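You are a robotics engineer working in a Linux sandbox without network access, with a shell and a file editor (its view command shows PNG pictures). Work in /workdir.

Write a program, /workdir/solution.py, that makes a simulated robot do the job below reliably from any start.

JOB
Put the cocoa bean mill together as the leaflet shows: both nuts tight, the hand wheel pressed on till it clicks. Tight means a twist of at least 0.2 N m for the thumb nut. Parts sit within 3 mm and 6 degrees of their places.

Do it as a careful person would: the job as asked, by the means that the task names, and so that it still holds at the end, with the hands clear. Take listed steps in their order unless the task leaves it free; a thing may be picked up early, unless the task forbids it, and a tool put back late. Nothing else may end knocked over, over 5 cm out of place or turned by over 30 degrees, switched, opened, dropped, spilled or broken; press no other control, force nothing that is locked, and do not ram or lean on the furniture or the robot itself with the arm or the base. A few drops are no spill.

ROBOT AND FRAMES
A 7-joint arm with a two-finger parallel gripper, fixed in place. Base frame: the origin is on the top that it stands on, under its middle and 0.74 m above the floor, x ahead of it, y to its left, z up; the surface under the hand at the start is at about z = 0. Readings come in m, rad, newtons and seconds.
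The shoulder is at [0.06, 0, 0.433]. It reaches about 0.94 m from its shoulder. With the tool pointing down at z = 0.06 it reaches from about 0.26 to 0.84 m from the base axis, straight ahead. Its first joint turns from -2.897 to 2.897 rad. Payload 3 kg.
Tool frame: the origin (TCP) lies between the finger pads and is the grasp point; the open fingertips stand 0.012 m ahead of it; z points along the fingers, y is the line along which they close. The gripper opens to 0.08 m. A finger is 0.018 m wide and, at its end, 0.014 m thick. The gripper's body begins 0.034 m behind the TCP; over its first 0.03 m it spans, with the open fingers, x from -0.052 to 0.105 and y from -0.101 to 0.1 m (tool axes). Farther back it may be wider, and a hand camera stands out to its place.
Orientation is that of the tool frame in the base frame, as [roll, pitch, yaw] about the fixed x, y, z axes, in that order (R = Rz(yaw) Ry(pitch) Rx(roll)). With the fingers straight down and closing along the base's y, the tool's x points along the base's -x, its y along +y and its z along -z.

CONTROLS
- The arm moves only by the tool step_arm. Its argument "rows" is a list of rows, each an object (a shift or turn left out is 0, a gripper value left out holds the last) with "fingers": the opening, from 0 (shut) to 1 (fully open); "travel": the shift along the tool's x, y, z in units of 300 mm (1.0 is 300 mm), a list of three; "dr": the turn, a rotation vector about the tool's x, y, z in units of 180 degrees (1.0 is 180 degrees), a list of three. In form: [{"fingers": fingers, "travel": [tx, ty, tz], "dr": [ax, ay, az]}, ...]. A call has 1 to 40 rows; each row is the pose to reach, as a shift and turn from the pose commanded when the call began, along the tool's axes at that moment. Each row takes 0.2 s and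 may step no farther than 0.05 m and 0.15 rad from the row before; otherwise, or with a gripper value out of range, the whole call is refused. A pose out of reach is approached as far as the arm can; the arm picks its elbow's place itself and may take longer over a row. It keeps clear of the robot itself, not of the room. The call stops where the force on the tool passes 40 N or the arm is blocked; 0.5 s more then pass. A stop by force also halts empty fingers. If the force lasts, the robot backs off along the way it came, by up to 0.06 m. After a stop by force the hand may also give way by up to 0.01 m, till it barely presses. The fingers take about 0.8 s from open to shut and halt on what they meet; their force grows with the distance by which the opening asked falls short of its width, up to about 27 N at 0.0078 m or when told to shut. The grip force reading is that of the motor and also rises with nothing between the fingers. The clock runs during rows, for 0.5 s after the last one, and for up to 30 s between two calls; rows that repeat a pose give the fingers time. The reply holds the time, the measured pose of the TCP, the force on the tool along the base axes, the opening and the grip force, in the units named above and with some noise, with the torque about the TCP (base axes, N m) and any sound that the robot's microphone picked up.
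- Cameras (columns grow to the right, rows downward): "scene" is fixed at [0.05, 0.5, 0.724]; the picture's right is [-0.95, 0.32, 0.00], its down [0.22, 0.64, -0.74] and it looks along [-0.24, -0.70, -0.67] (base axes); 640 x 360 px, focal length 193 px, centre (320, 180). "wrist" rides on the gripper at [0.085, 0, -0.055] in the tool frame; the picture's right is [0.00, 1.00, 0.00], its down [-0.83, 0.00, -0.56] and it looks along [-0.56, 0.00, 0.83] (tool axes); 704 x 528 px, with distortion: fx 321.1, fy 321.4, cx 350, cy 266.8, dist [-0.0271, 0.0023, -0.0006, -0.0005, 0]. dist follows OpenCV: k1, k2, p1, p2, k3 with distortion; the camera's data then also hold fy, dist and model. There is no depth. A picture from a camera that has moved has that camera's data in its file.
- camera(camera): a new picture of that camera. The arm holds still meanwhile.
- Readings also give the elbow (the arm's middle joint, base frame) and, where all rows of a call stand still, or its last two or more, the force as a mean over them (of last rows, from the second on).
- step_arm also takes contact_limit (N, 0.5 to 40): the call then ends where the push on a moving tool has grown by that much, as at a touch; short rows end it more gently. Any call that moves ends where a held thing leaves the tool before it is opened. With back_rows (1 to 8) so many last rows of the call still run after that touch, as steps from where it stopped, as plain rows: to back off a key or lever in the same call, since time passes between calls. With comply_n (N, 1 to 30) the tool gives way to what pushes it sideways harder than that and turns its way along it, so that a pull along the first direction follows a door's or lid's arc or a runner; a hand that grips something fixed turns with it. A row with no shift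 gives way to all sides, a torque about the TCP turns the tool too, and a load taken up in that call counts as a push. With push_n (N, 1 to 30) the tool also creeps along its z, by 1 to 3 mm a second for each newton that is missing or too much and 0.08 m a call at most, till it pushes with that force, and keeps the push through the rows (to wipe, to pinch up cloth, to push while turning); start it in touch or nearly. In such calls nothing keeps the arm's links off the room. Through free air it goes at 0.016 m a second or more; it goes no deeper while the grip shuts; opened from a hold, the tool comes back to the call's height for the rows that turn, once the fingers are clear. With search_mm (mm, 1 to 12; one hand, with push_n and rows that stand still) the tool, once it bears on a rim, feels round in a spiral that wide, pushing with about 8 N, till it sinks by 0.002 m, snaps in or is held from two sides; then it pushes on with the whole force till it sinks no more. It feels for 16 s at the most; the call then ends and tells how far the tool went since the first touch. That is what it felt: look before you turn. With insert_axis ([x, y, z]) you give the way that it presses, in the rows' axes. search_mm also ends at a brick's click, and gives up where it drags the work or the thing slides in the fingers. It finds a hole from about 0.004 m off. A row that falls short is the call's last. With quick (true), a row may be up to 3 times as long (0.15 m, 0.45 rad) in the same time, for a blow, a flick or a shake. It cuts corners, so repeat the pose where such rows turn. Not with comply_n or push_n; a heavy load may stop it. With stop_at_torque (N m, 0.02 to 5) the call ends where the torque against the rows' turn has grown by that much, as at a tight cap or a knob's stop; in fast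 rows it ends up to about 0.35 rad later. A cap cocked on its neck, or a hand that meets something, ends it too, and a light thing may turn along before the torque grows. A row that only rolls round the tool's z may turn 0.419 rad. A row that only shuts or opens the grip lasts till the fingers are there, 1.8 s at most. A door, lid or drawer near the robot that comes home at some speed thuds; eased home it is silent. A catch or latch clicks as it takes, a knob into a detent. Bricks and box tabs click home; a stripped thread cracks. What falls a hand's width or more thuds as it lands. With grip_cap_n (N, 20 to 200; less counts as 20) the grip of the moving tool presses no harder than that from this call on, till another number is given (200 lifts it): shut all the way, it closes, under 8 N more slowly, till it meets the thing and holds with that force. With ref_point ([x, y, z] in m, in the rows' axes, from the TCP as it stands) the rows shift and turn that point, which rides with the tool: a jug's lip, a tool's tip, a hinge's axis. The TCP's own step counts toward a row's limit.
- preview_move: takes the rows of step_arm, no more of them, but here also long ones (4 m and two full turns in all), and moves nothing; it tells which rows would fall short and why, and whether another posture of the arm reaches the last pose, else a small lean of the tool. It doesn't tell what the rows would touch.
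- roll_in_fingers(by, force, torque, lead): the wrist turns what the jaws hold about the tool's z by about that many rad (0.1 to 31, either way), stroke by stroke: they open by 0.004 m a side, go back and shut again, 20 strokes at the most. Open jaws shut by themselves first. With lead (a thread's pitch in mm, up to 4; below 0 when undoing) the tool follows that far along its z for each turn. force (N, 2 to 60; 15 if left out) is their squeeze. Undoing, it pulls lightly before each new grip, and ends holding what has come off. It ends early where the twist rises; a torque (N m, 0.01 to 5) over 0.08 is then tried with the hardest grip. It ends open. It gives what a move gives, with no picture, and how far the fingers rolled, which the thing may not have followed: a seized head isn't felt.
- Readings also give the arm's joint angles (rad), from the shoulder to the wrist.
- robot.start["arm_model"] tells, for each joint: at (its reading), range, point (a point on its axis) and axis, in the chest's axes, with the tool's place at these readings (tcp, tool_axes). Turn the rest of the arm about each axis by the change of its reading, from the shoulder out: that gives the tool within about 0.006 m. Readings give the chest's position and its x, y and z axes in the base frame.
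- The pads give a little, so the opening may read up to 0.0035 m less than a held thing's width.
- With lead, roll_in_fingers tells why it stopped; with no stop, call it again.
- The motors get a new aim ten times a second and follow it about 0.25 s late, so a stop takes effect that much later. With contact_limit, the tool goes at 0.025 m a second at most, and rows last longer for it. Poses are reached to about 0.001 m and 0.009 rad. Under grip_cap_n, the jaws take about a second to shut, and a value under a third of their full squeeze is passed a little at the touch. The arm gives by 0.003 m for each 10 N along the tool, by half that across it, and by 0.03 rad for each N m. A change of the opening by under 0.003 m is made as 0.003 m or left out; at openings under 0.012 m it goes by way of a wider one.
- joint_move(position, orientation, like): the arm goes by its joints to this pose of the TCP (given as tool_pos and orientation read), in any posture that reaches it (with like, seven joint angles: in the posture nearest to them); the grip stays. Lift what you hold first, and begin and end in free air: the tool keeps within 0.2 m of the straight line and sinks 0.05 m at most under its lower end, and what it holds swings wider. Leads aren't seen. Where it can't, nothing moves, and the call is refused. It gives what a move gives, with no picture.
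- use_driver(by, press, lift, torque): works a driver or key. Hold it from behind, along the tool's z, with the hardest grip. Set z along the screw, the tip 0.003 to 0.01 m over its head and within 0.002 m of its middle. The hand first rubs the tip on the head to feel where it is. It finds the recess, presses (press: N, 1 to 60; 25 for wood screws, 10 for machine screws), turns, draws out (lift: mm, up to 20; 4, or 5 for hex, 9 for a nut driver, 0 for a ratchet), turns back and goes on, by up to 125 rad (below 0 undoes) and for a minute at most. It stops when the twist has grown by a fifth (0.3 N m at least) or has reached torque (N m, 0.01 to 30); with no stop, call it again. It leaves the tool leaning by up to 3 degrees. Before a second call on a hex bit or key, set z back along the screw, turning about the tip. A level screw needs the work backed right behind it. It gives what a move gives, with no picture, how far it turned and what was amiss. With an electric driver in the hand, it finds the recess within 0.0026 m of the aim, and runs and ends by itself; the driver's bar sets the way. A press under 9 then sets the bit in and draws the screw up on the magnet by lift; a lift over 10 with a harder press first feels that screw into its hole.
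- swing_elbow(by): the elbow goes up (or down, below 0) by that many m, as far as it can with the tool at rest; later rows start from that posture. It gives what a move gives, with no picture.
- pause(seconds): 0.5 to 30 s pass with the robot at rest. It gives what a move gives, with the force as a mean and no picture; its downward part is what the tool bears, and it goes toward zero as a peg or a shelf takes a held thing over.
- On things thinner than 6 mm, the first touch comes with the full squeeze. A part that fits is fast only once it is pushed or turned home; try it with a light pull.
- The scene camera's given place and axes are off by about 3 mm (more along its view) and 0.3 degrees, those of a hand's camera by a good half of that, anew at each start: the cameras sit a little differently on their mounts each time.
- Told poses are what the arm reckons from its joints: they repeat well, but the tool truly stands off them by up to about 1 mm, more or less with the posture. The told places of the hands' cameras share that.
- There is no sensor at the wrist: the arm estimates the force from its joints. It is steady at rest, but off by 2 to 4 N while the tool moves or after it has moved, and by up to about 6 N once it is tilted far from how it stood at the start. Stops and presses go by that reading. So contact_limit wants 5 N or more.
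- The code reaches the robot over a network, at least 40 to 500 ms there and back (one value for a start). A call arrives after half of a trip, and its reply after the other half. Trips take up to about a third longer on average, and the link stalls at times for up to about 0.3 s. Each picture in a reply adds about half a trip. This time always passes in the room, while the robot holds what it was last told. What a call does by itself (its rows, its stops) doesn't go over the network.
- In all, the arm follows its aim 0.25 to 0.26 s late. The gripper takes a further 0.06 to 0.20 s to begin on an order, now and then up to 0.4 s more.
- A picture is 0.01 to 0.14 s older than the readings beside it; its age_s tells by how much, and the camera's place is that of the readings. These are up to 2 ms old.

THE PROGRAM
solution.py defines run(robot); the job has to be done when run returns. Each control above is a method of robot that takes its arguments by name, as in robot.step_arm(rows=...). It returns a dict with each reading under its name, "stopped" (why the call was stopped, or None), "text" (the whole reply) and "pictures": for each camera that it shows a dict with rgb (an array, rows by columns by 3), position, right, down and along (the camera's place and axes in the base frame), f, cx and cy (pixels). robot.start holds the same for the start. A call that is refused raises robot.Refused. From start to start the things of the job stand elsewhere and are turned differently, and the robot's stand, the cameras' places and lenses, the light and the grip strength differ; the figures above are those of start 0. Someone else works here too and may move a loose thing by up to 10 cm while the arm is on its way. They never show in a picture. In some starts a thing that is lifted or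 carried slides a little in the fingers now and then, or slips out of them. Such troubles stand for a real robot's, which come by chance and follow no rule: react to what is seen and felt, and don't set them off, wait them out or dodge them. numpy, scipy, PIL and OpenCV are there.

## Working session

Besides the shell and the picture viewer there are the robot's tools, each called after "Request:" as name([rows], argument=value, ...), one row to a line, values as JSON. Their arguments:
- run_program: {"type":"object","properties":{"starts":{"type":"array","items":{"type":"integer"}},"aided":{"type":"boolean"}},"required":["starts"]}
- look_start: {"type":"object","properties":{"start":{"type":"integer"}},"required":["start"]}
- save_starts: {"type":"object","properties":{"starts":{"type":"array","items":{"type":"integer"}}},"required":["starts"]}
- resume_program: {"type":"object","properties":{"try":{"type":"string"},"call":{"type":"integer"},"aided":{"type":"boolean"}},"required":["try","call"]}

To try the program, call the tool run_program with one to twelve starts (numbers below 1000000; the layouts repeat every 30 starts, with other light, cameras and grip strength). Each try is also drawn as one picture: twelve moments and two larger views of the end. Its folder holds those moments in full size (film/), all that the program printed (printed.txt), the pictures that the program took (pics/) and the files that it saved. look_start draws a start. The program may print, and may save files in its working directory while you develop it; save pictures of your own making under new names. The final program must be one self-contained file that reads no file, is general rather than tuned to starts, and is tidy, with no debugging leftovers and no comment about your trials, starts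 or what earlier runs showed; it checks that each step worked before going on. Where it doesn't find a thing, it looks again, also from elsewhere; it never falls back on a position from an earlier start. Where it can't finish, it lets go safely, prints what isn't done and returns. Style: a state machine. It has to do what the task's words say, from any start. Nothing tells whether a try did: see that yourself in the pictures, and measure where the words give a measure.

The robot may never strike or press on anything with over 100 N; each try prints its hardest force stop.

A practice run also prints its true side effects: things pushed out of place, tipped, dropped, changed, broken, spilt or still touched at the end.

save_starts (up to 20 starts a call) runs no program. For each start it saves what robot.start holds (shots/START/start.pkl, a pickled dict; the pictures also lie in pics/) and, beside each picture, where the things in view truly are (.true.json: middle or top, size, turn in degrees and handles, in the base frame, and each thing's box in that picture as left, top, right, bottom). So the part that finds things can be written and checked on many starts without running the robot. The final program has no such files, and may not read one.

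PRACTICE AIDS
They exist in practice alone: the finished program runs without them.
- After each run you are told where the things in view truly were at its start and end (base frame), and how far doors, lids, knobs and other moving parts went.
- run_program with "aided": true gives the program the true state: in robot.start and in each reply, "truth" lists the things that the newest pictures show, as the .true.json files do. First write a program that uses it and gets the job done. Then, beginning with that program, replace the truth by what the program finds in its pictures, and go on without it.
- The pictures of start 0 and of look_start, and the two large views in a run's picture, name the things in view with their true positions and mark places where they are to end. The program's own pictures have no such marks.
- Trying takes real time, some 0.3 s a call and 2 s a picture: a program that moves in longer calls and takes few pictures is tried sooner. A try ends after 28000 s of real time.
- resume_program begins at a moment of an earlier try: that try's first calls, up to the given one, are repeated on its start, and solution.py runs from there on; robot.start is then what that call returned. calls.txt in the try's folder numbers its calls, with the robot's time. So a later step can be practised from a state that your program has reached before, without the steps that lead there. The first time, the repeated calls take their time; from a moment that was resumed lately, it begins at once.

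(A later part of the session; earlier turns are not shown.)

View /workdir/tmp/w.png

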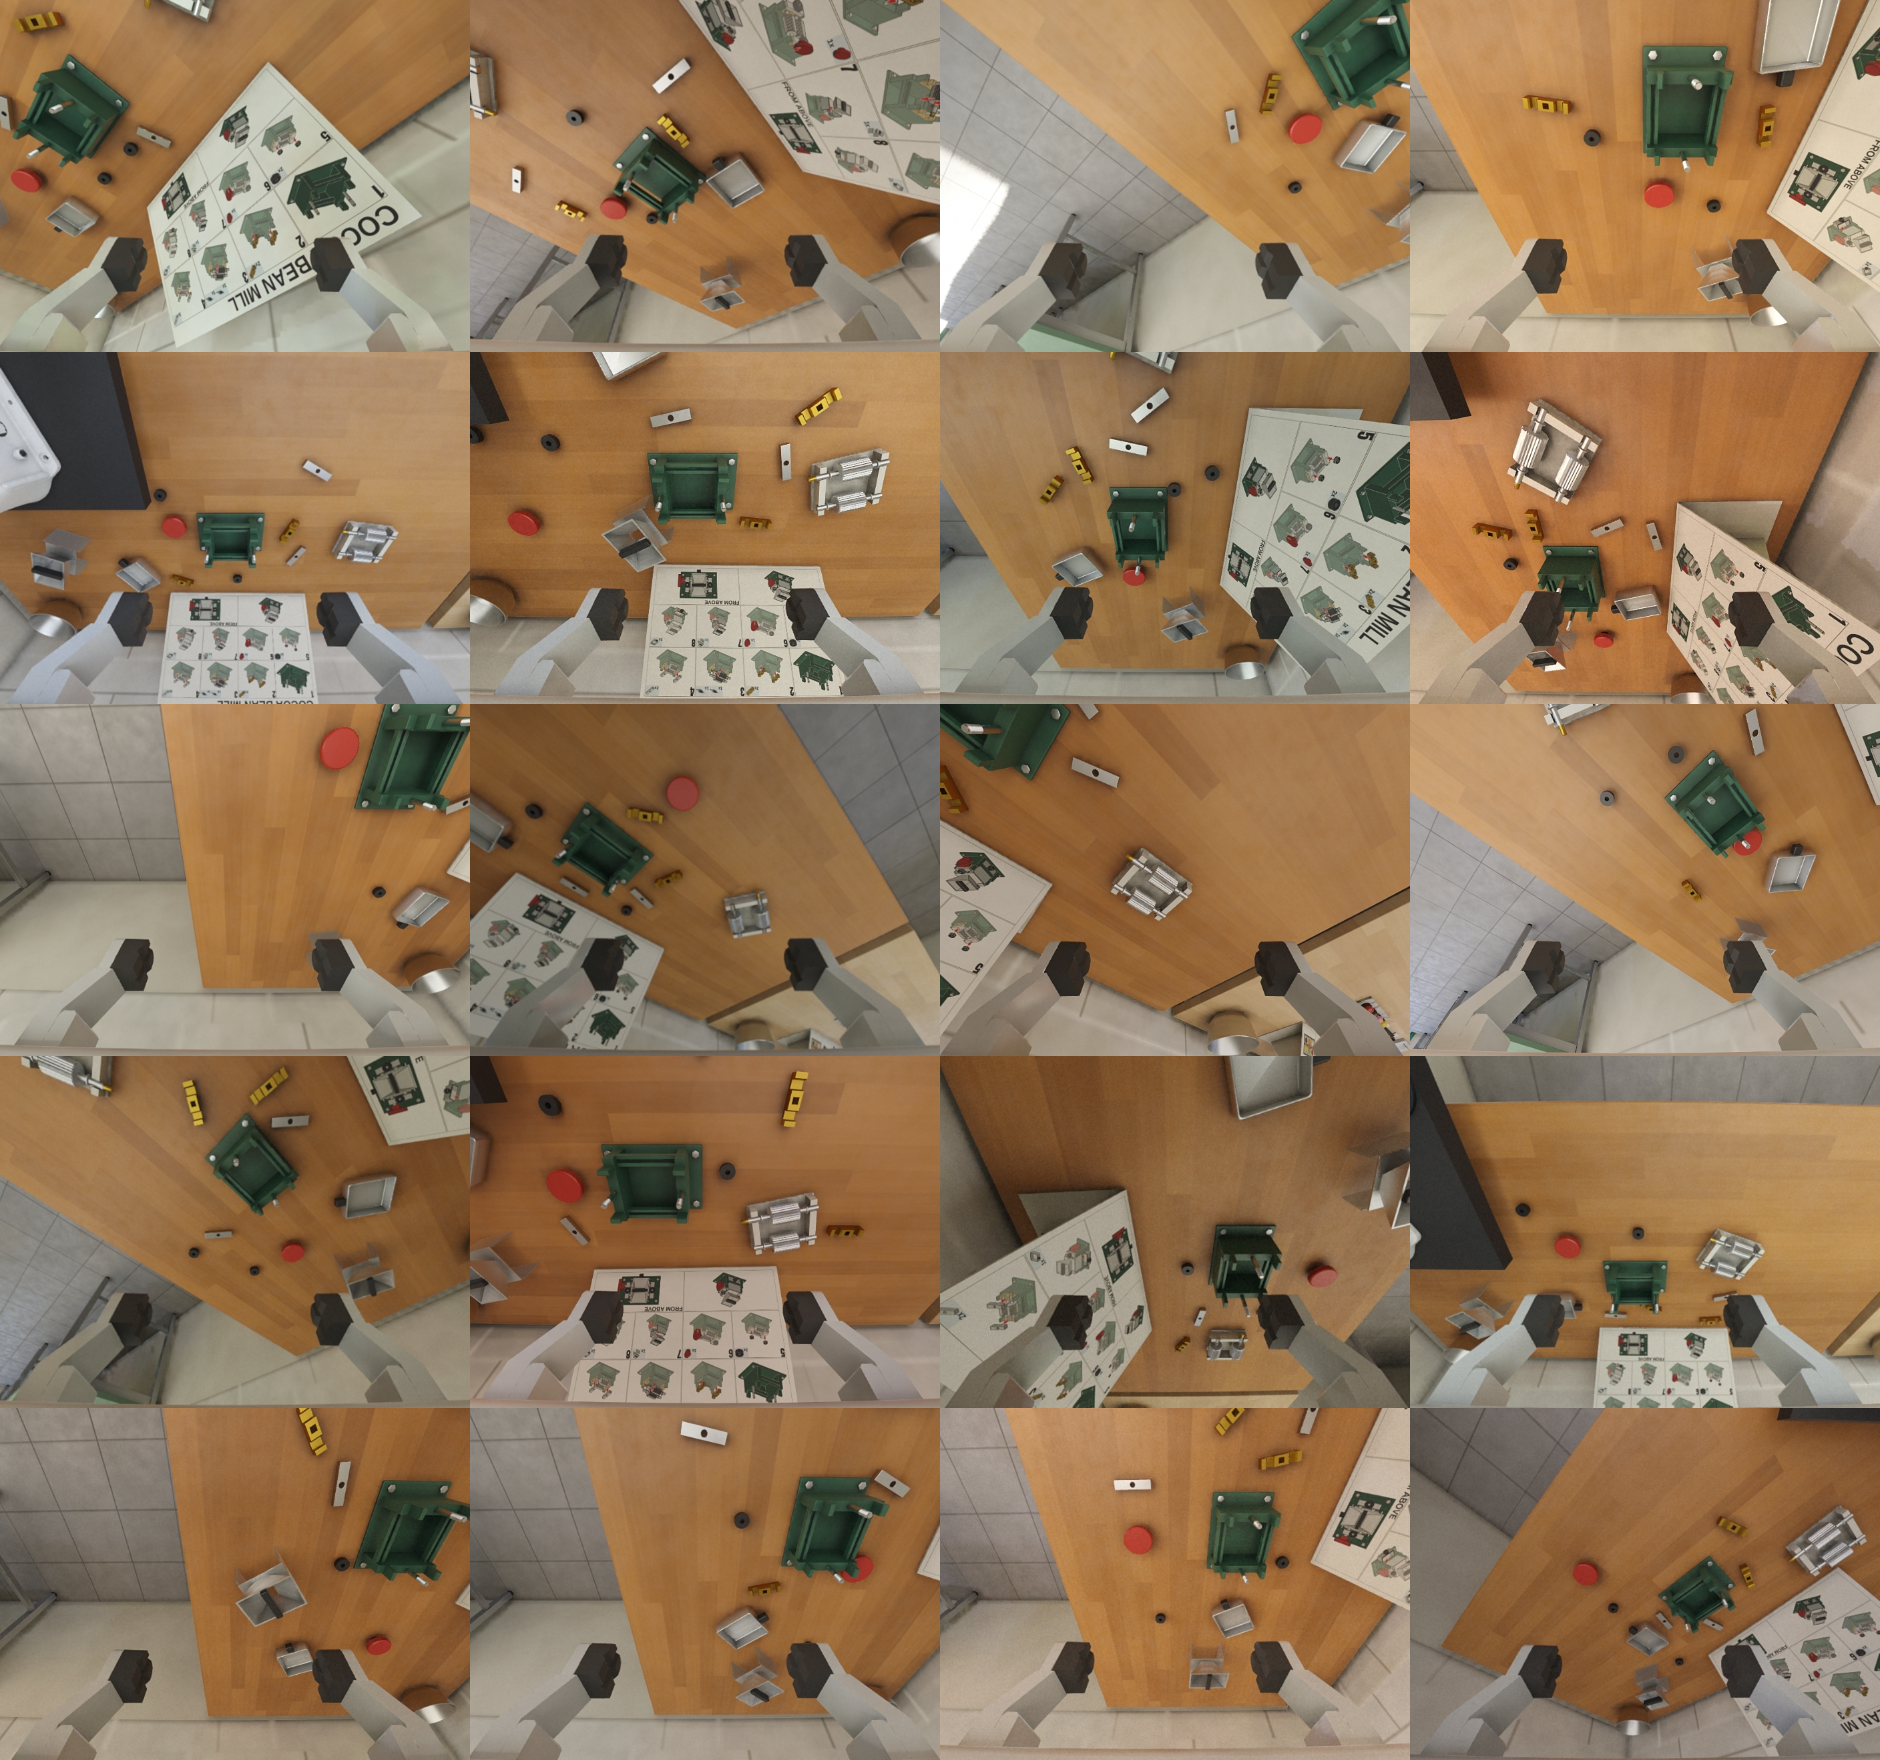

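View /workdir/tmp/s.png

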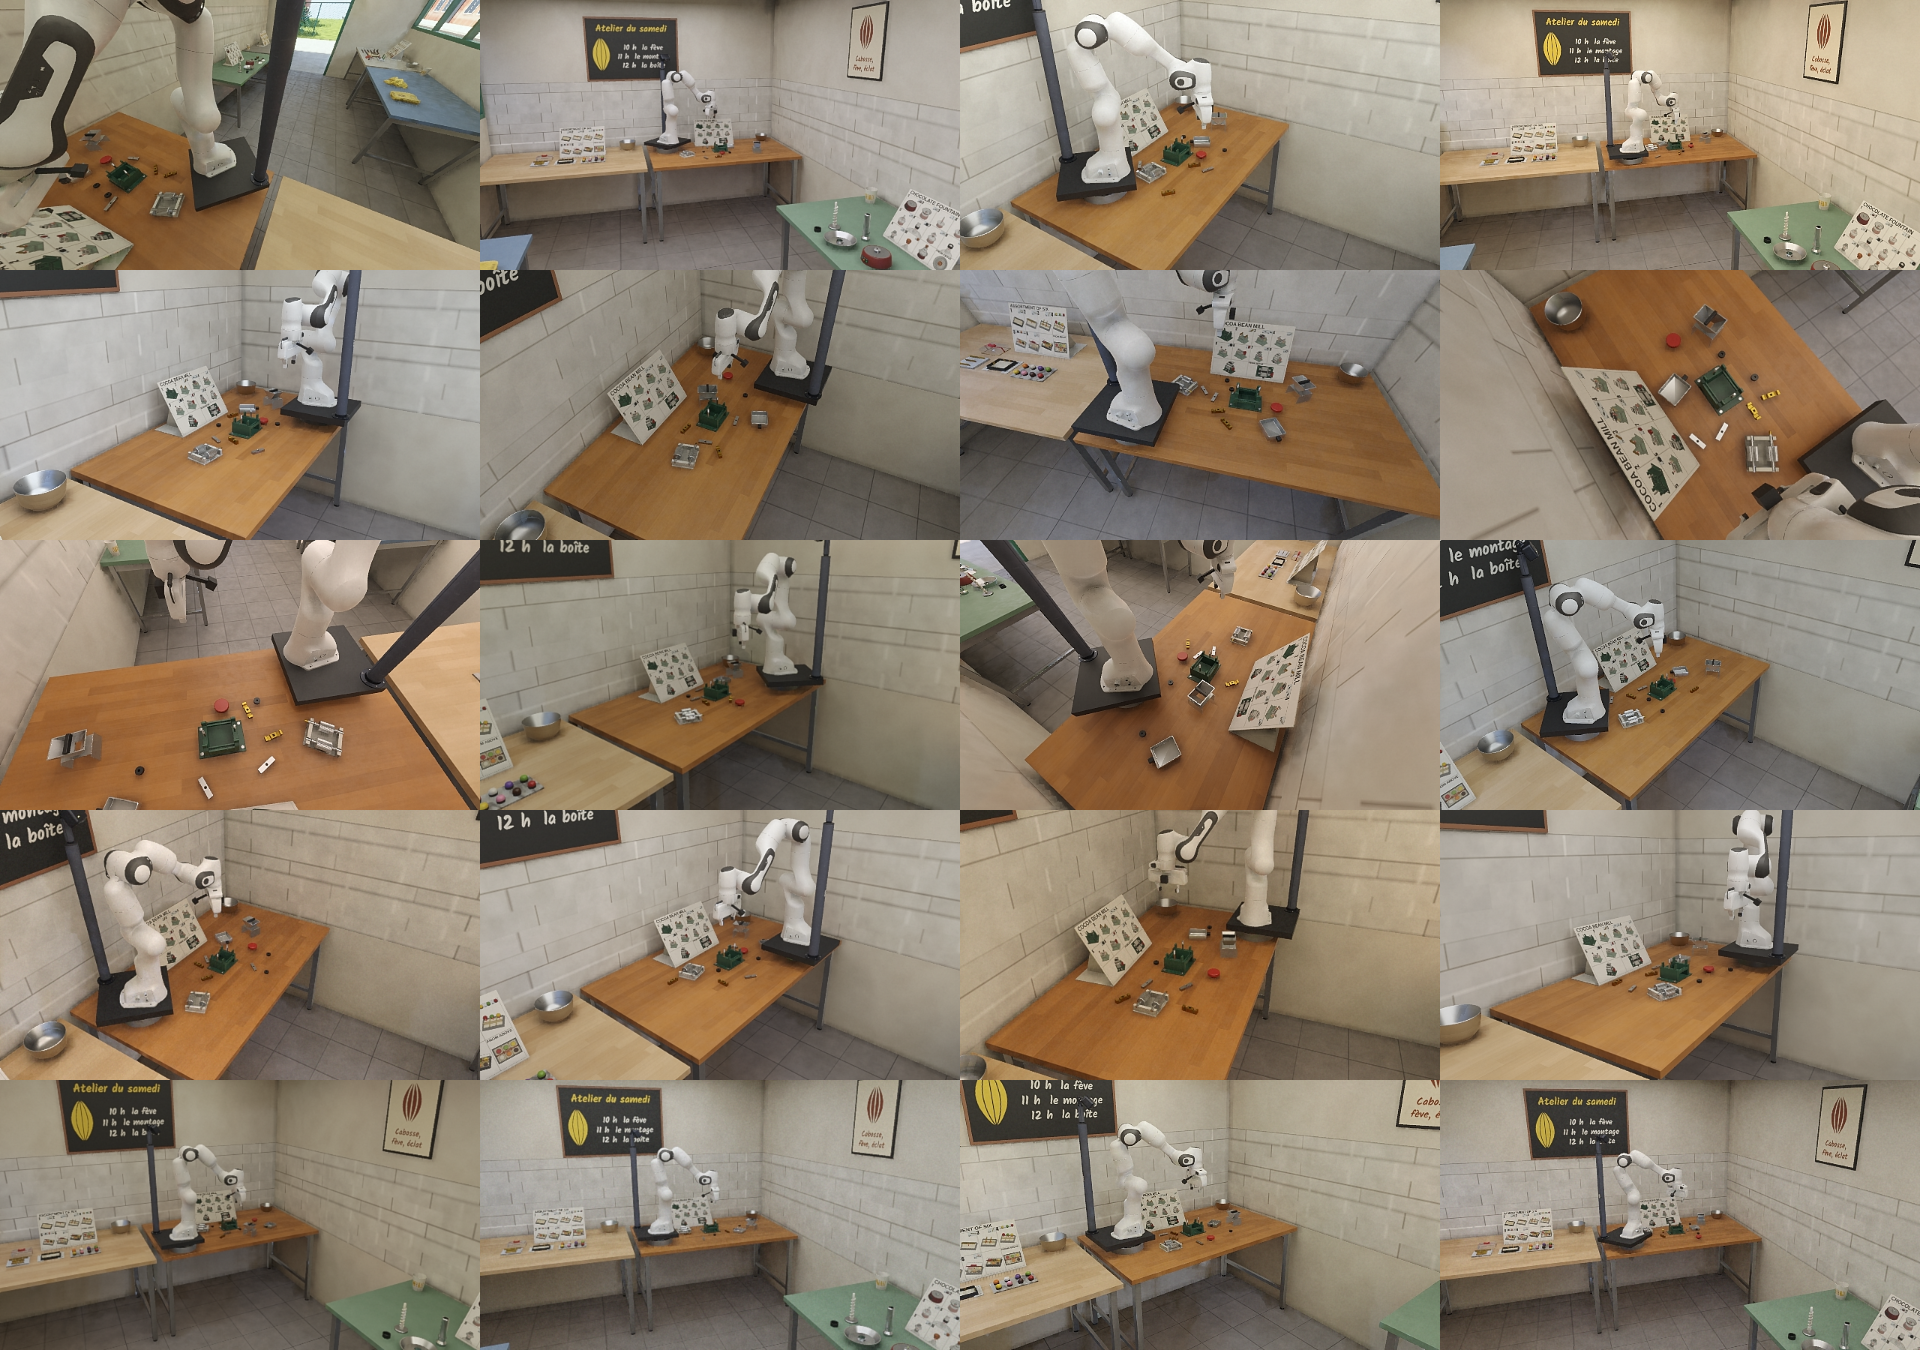

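```bash
cd /workdir; cat > dev/explib.py <<'E'
import numpy as np, cv2, json, pickle
from scipy.spatial.transform import Rotation as Rot
def Rm(o): return Rot.from_euler('xyz',o).as_matrix()
def rpy(R): return Rot.from_matrix(R).as_euler('xyz').tolist()
CAMP=np.array([0.085,0,-0.055])
CAMR=np.array([[0,1,0],[-0.827,0,-0.5622],[-0.5622,0,0.827]]).T
def down(yaw):
    c,s=np.cos(yaw),np.sin(yaw)
    return np.array([[c,s,0],[s,-c,0],[0,0,-1.]])
class Arm:
    def __init__(s,robot):
        s.r=robot; s.last=robot.start; s.p=np.array(s.last['tool_pos']); s.R=Rm(s.last['orientation']); s.n=0
    def sync(s):
        s.p=np.array(s.last['tool_pos']); s.R=Rm(s.last['orientation'])
    def go(s,p,R=None,f=None,v=0.04,w=0.12,hold=0,**kw):
        p=np.array(p,float); R=s.R if R is None else R
        d=s.R.T@(p-s.p); rv=Rot.from_matrix(s.R.T@R).as_rotvec()
        n=max(1,int(np.ceil(max(np.linalg.norm(d)/v,np.linalg.norm(rv)/w))))
        if n+hold>40:
            s.go((s.p+p)/2,s.R@Rot.from_rotvec(rv/2).as_matrix(),f,v,w,0,**kw)
            if s.last['stopped']: return s.last
            return s.go(p,R,f,v,w,hold,**kw)
        rows=[]
        for i in list(range(1,n+1))+[n]*hold:
            row={'travel':(d*i/n/0.3).tolist(),'dr':(rv*i/n/np.pi).tolist()}
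            if f is not None: row['fingers']=f
            rows.append(row)
        s.last=s.r.step_arm(rows=rows,**kw)
        if s.last['stopped']: print('STOP',s.last['stopped']); s.sync()
        else: s.p,s.R=p,R
        return s.last
    def jm(s,p,R,**kw):
        s.last=s.r.joint_move(position=list(map(float,p)),orientation=rpy(R),**kw); s.p,s.R=np.array(p,float),R
        return s.last
    def pic(s,name,cam='wrist'):
        r=s.r.camera(camera=cam); P=r['pictures'][cam]
        cv2.imwrite(name+'.png',P['rgb'][...,::-1]); pickle.dump({'pic':dict(P),'r':{k:v for k,v in r.items() if k!='pictures'}},open(name+'.pkl','wb'))
        return r
def campose(eye,at,xhint):
    z=np.array(at,float)-eye; z/=np.linalg.norm(z)
    x=np.array(xhint,float); x-=z*(x@z); x/=np.linalg.norm(x)
    C=np.c_[x,np.cross(z,x),z]
    R=C@CAMR.T
    u,_,vt=np.linalg.svd(R); R=u@vt
    return np.array(eye)-R@CAMP,R
E
cat dev/explib.py > solution.py; cat >> solution.py <<'E'
def run(robot):
    A=Arm(robot)
    print(robot.start.keys()); print(robot.start.get('truth'))
    c=np.array([0.631,0.169,0.133]); a=np.radians(-40)
    lx=np.array([np.cos(a),np.sin(a),0]); ly=np.array([-np.sin(a),np.cos(a),0]); up=np.array([0,0,1.])
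    t=np.radians(30); n=-ly*np.cos(t)+up*np.sin(t); u=ly*np.sin(t)+up*np.cos(t)
    p,R=campose(c+n*0.3,c,-lx)
    r=A.go(p,R); print(r['text'],r.keys(),r['pictures'].keys())
    A.pic('leaf_all')
    k=0
    for v in (0.06,-0.02,-0.075):
        for h in (-0.15,-0.05,0.05,0.15):
            if v<-0.05 and abs(h)>0.1: continue
            if v<-0.05: h*=2
            at=c+lx*h+u*v
            p,R=campose(at+n*0.15+u*0.035,at+u*0.035,-lx)
            p,R=campose(at+n*0.165+u*0.05,at+u*0.02,-lx)
            r=A.go(p,R); print(r['text'])
            A.pic('leaf_%d'%k); k+=1
E
```

```text
(no output)
```

Request:
run_program(starts=[0], aided=true)

```text
start 0: the program ran to its end; ended at 24 s after 22 calls; force stops 0; side effects: none; picture: runs/004_start0/film.png
truly, at the start (base frame, m): brass bearing block middle [0.352, -0.122, 0.009], turned -173.0 degrees; clamp bar middle [0.54, 0.017, 0.006], turned 151.0 degrees; brass bearing block middle [0.271, -0.062, 0.009], turned 96.0 degrees; clamp bar middle [0.491, -0.257, 0.006], turned -115.0 degrees; drive roller middle [0.275, 0.079, 0.027], turned -113.0 degrees; idle roller middle [0.292, 0.144, 0.027], turned -113.0 degrees; bean hopper middle [0.728, -0.461, 0.054], turned 165.0 degrees; nib pan middle [0.76, -0.239, 0.015], turned 35.0 degrees; thumb nut middle [0.639, -0.114, 0.008], turned 38.0 degrees; thumb nut middle [0.566, -0.035, 0.008], turned -17.0 degrees; hand wheel middle [0.638, -0.284, 0.015], turned 40.0 degrees; leaflet middle [0.631, 0.169, 0.133], turned -40.0 degrees; roller rest middle [0.279, 0.112, 0.015], turned -23.0 degrees
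truly, at the end (base frame, m): brass bearing block middle [0.352, -0.122, 0.009], turned -173.0 degrees; clamp bar middle [0.54, 0.017, 0.006], turned 151.0 degrees; brass bearing block middle [0.271, -0.062, 0.009], turned 96.0 degrees; clamp bar middle [0.491, -0.257, 0.006], turned -115.0 degrees; drive roller middle [0.275, 0.079, 0.027], turned -113.0 degrees; idle roller middle [0.292, 0.144, 0.027], turned -113.0 degrees; bean hopper middle [0.728, -0.461, 0.054], turned 165.0 degrees; nib pan middle [0.76, -0.239, 0.015], turned 35.0 degrees; thumb nut middle [0.639, -0.114, 0.008], turned 38.0 degrees; thumb nut middle [0.566, -0.035, 0.008], turned -17.0 degrees; hand wheel middle [0.638, -0.284, 0.015], turned 40.0 degrees; leaflet middle [0.631, 0.169, 0.133], turned -40.0 degrees; roller rest middle [0.279, 0.112, 0.015], turned -23.0 degrees
 -0.8, 0.6]
moment: [0.07, 0.01, 0.09]
grip_width: 0.0801
grip_force: 0.0
joint angles: [0.801, 0.244, -0.211, 2.506, 0.759, 0.18, -1.005]
elbow: [0.1799, 0.0991, 0.7198]
joints allow a turn about the tool's z of: [3.316, -4.014]
chest position: [0.0001, -0.0, 0.433]
chest axes: [[1.0, 0.0, 0.0], [0.0, 1.0, 0.0], [0.0, 0.0, 1.0]]
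clock: 15.5
tool_pos: [0.5725, 0.1781, 0.2107]
orientation: [3.14, 0.274, -2.269]
wrist_force: [-0.2, -1.5, -0.6]
moment: [0.23, -0.07, 0.25]
grip_width: 0.0801
grip_force: 0.1
joint angles: [0.623, 0.332, -0.239, 2.351, 0.747, 0.297, -1.166]
elbow: [0.2168, 0.088, 0.706]
joints allow a turn about the tool's z of: [3.491, -3.84]
chest position: [0.0001, -0.0, 0.433]
chest axes: [[1.0, 0.0, 0.0], [0.0, 1.0, 0.0], [0.0, 0.0, 1.0]]
clock: 16.9
tool_pos: [0.6489, 0.1133, 0.2115]
orientation: [3.138, 0.272, -2.269]
wrist_force: [-0.9, -0.6, 0.2]
moment: [-0.02, -0.23, 0.01]
grip_width: 0.0801
grip_force: 0.2
joint angles: [0.468, 0.454, -0.269, 2.138, 0.709, 0.438, -1.265]
elbow: [0.2569, 0.0748, 0.682]
joints allow a turn about the tool's z of: [3.491, -3.665]
chest position: [0.0001, -0.0, 0.433]
chest axes: [[1.0, 0.0, 0.0], [0.0, 1.0, 0.0], [0.0, 0.0, 1.0]]
clock: 18.4
tool_pos: [0.7262, 0.0493, 0.2108]
orientation: [3.14, 0.272, -2.269]
wrist_force: [-0.4, -1.2, 0.4]
moment: [0.13, -0.05, 0.02]
grip_width: 0.0801
grip_force: 0.0
joint angles: [0.351, 0.621, -0.316, 1.855, 0.693, 0.6, -1.326]
elbow: [0.301, 0.061, 0.645]
joints allow a turn about the tool's z of: [3.665, -3.316]
chest position: [0.0001, -0.0, 0.433]
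chest axes: [[1.0, -0.0001, 0.0], [0.0001, 1.0, 0.0], [0.0, 0.0, 1.0]]
clock: 21.4
tool_pos: [0.517, 0.1889, 0.1635]
orientation: [3.14, 0.274, -2.269]
wrist_force: [0.6, -2.2, 1.1]
moment: [0.23, 0.01, 0.22]
grip_width: 0.0801
grip_force: 0.0
joint angles: [0.552, 0.377, -0.049, 2.44, 1.038, 0.134, -1.386]
elbow: [0.227, 0.0979, 0.696]
joints allow a turn about the tool's z of: [3.665, -4.014]
chest position: [0.0001, -0.0, 0.433]
chest axes: [[1.0, 0.0, 0.0], [0.0, 1.0, 0.0], [0.0, 0.0, 1.0]]
clock: 23.4
tool_pos: [0.6711, 0.0598, 0.1638]
orientation: [3.138, 0.271, -2.268]
wrist_force: [-0.3, -0.8, 0.9]
moment: [0.12, 0.0, 0.17]
grip_width: 0.0801
grip_force: 0.0
joint angles: [0.354, 0.597, -0.248, 2.035, 0.817, 0.443, -1.447]
elbow: [0.2959, 0.0661, 0.649]
joints allow a turn about the tool's z of: [3.665, -3.491]
chest position: [0.0001, -0.0, 0.433]
chest axes: [[1.0, 0.0, 0.0], [0.0, 1.0, 0.0], [0.0, 0.0, 1.0]]
```

```bash
cd /workdir; ls runs/004_start0 runs/004_start0/pics | head -80; head -c 4500 runs/004_start0/printed.txt | tail -c 1800; cat runs/004_start0/calls.txt | cut -c1-200 | head
```

```text
runs/004_start0:
calls.txt
film
film.png
leaf_0.pkl
leaf_0.png
leaf_1.pkl
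leaf_1.png
leaf_2.pkl
leaf_2.png
leaf_3.pkl
leaf_3.png
leaf_4.pkl
leaf_4.png
leaf_5.pkl
leaf_5.png
leaf_6.pkl
leaf_6.png
leaf_7.pkl
leaf_7.png
leaf_8.pkl
leaf_8.png
leaf_9.pkl
leaf_9.png
leaf_all.pkl
leaf_all.png
pics
printed.txt
solution.py

runs/004_start0/pics:
000_scene.json
000_scene.png
000_wrist.json
000_wrist.png
002_wrist.json
002_wrist.png
005_wrist.json
005_wrist.png
007_wrist.json
007_wrist.png
009_wrist.json
009_wrist.png
012_wrist.json
012_wrist.png
014_wrist.json
014_wrist.png
017_wrist.json
017_wrist.png
019_wrist.json
019_wrist.png
021_wrist.json
021_wrist.png
024_wrist.json
024_wrist.png
026_wrist.json
026_wrist.png
est axes', 'truth', 'pictures']) dict_keys([])
clock: 5.1
tool_pos: [0.5224, 0.271, 0.281]
orientation: [-3.14, 0.274, -2.272]
wrist_force: [0.9, -1.2, 0.9]
moment: [0.19, -0.08, 0.12]
grip_width: 0.0801
grip_force: 0.1
joint angles: [0.845, 0.131, -0.297, 2.433, 0.365, 0.342, -0.644]
elbow: [0.1568, 0.0732, 0.7362]
joints allow a turn about the tool's z of: [3.142, -3.142]
chest position: [0.0001, -0.0, 0.433]
chest axes: [[1.0, 0.0, 0.0], [0.0, 1.0, 0.0], [0.0, 0.0, 1.0]]
clock: 7.3
tool_pos: [0.5985, 0.2084, 0.2807]
orientation: [3.14, 0.274, -2.269]
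wrist_force: [0.5, -1.1, 1.8]
moment: [0.03, 0.08, 0.08]
grip_width: 0.0801
grip_force: 0.0
joint angles: [0.735, 0.244, -0.361, 2.265, 0.501, 0.452, -0.911]
elbow: [0.1921, 0.0801, 0.721]
joints allow a turn about the tool's z of: [3.316, -2.967]
chest position: [0.0001, -0.0, 0.433]
chest axes: [[1.0, 0.0, 0.0], [0.0, 1.0, 0.0], [0.0, 0.0, 1.0]]
clock: 8.8
tool_pos: [0.675, 0.1438, 0.2803]
orientation: [3.138, 0.272, -2.267]
wrist_force: [0.5, -1.5, 0.8]
moment: [0.21, 0.1, 0.01]
grip_width: 0.0801
grip_force: 0.0
joint angles: [0.56, 0.387, -0.358, 2.042, 0.557, 0.583, -1.079]
elbow: [0.2372, 0.0771, 0.6961]
joints allow a turn about the tool's z of: [3.491, -3.491]
chest position: [0.0001, -0.0, 0.433]
chest axes: [[1.0, 0.0, 0.0], [0.0, 1.0, 0.0], [0.0, 0.0, 1.0]]
clock: 10.2
tool_pos: [0.7518, 0.0799, 0.2809]
orientation: [3.138, 0.272, -2.267]
wrist_force: [1.6, -0.2, 1.4]
moment: [0.08, 0.19, 0.01]
grip_width: 0.0801
grip_force: 0.0
joint angles: [0.422, 0.571, -0.38, 1.747, 0.597, 0.744, -1.18]
elbow: [0.2871, 0.068, 0.6571]
joints allow a turn about the tool's z of: [3.491, -3.316]
chest position: [0.0001, -0.0, 0.433]
chest axes: [[1.0, 0.0, 0.0], [0.0, 1.0, 0.0], [0.0, 0.0, 1.0]]
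clock: 13.3
tool_pos: [0.49651 2.4 s step_arm
2 2.5 s camera
3 5.1 s step_arm
4 5.3 s camera
5 7.3 s step_arm
6 7.5 s camera
7 8.8 s step_arm
8 8.9 s camera
9 10.2 s step_arm
10 10.3 s camera
```

View /workdir/runs/004_start0/film.png

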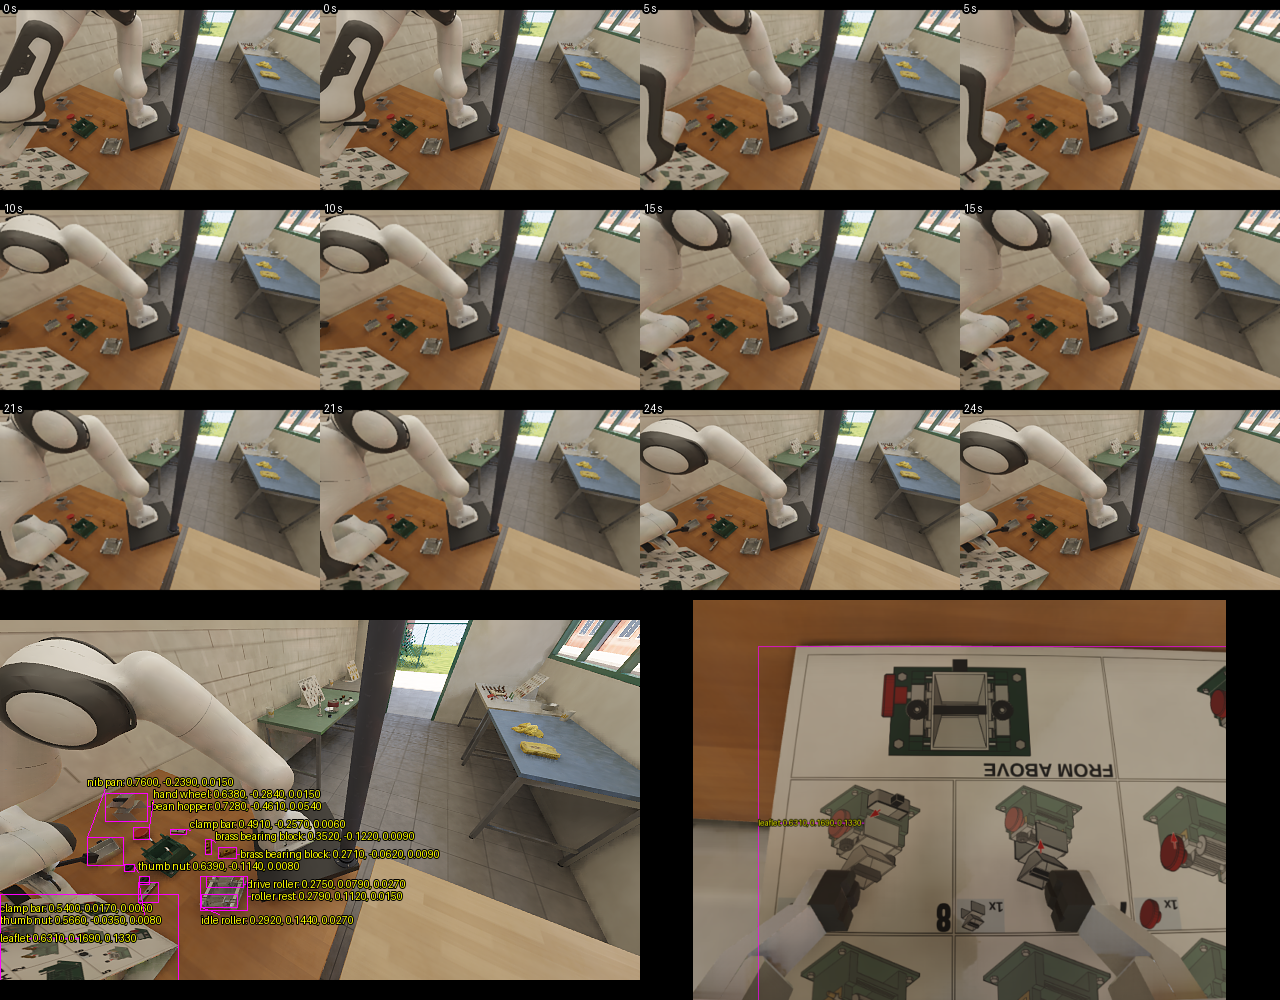

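```bash
cd /workdir; python3 -c "
import cv2, numpy as np
d='runs/004_start0/'
def L(n): 
    im=cv2.imread(d+n+'.png')[::-1,::-1]; return np.clip(im.astype(float)*1.4,0,255).astype(np.uint8)
cv2.imwrite('tmp/a.png',cv2.resize(L('leaf_all'),None,fx=2.4,fy=2.4,interpolation=cv2.INTER_CUBIC))
for k in range(10): cv2.imwrite('tmp/l%d.png'%k,cv2.resize(L('leaf_%d'%k)[100:],None,fx=2.2,fy=2.2,interpolation=cv2.INTER_CUBIC))
"
```

```text
(no output)
```

View /workdir/tmp/a.png

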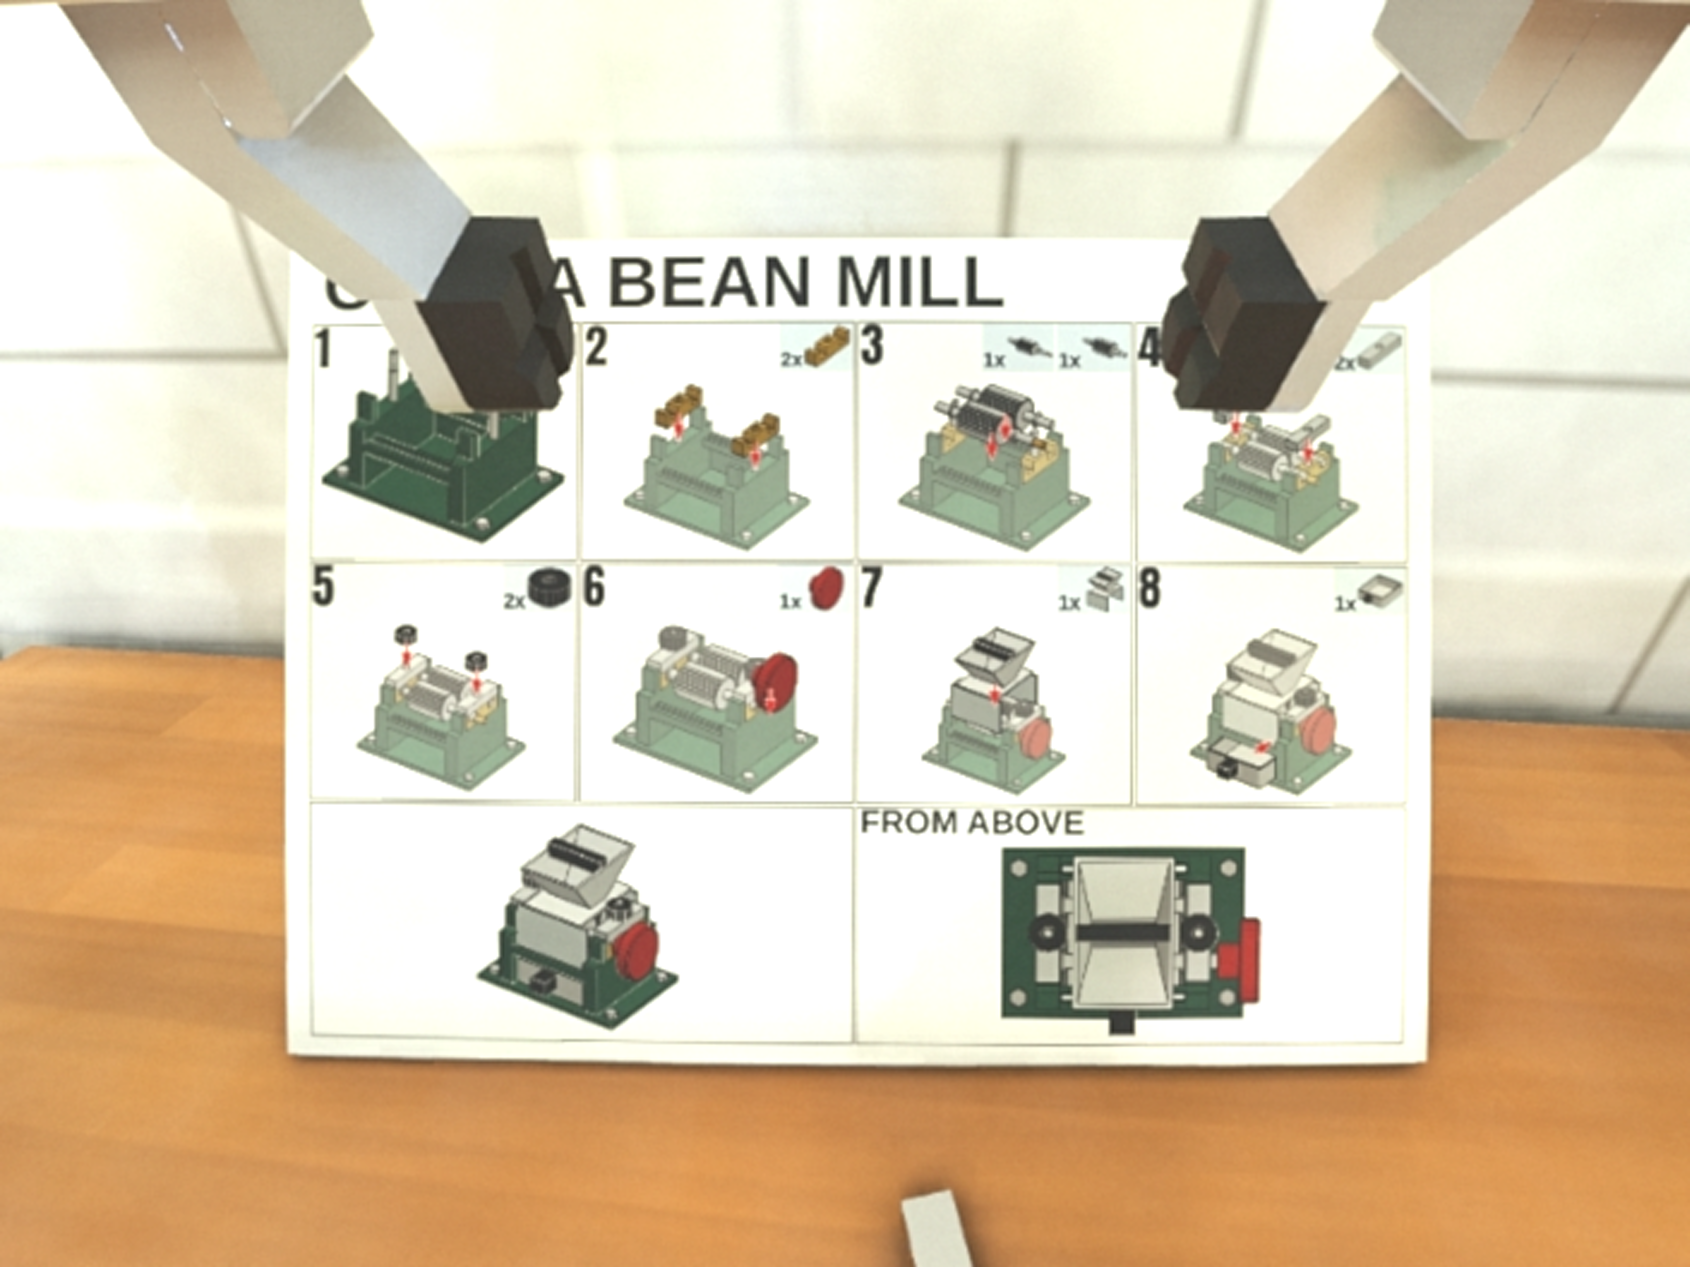

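View /workdir/tmp/l1.png

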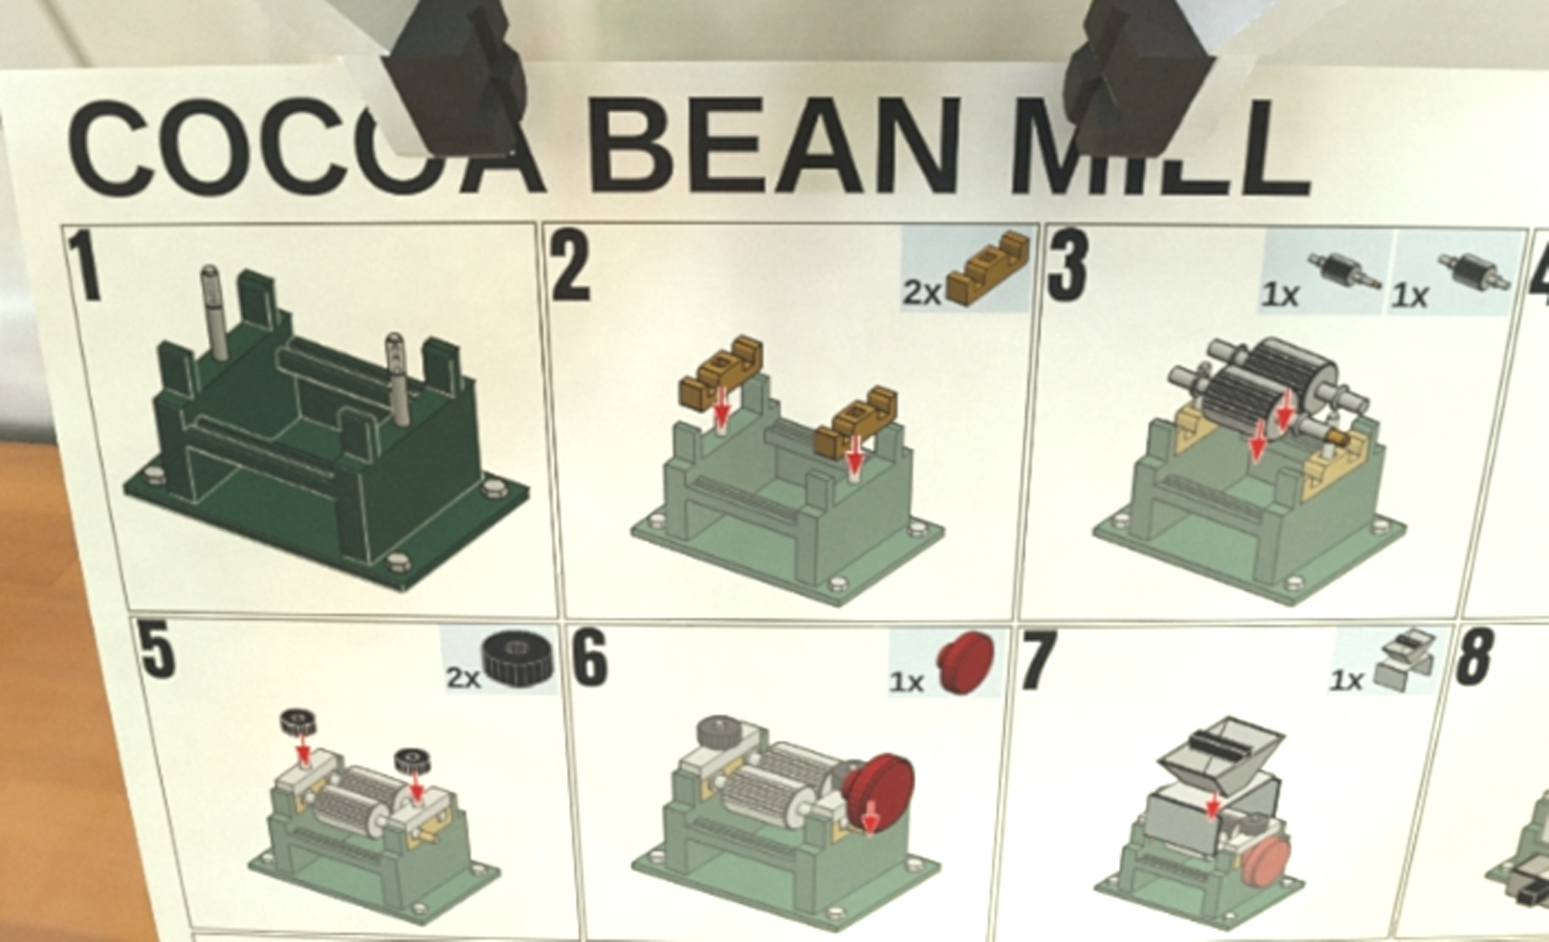

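```bash
cd /workdir; python3 -c "
import cv2, numpy as np
d='runs/004_start0/'
def L(n): 
    im=cv2.imread(d+n+'.png')[::-1,::-1]; return np.clip(im.astype(float)*1.3,0,255).astype(np.uint8)
a=cv2.resize(L('leaf_3')[170:528,130:480],None,fx=2.6,fy=2.6,interpolation=cv2.INTER_CUBIC)
b=cv2.resize(L('leaf_9')[170:528,180:560],None,fx=2.6,fy=2.6,interpolation=cv2.INTER_CUBIC)
cv2.imwrite('tmp/a.png',np.hstack([a,b]))
"
```

```text
(no output)
```

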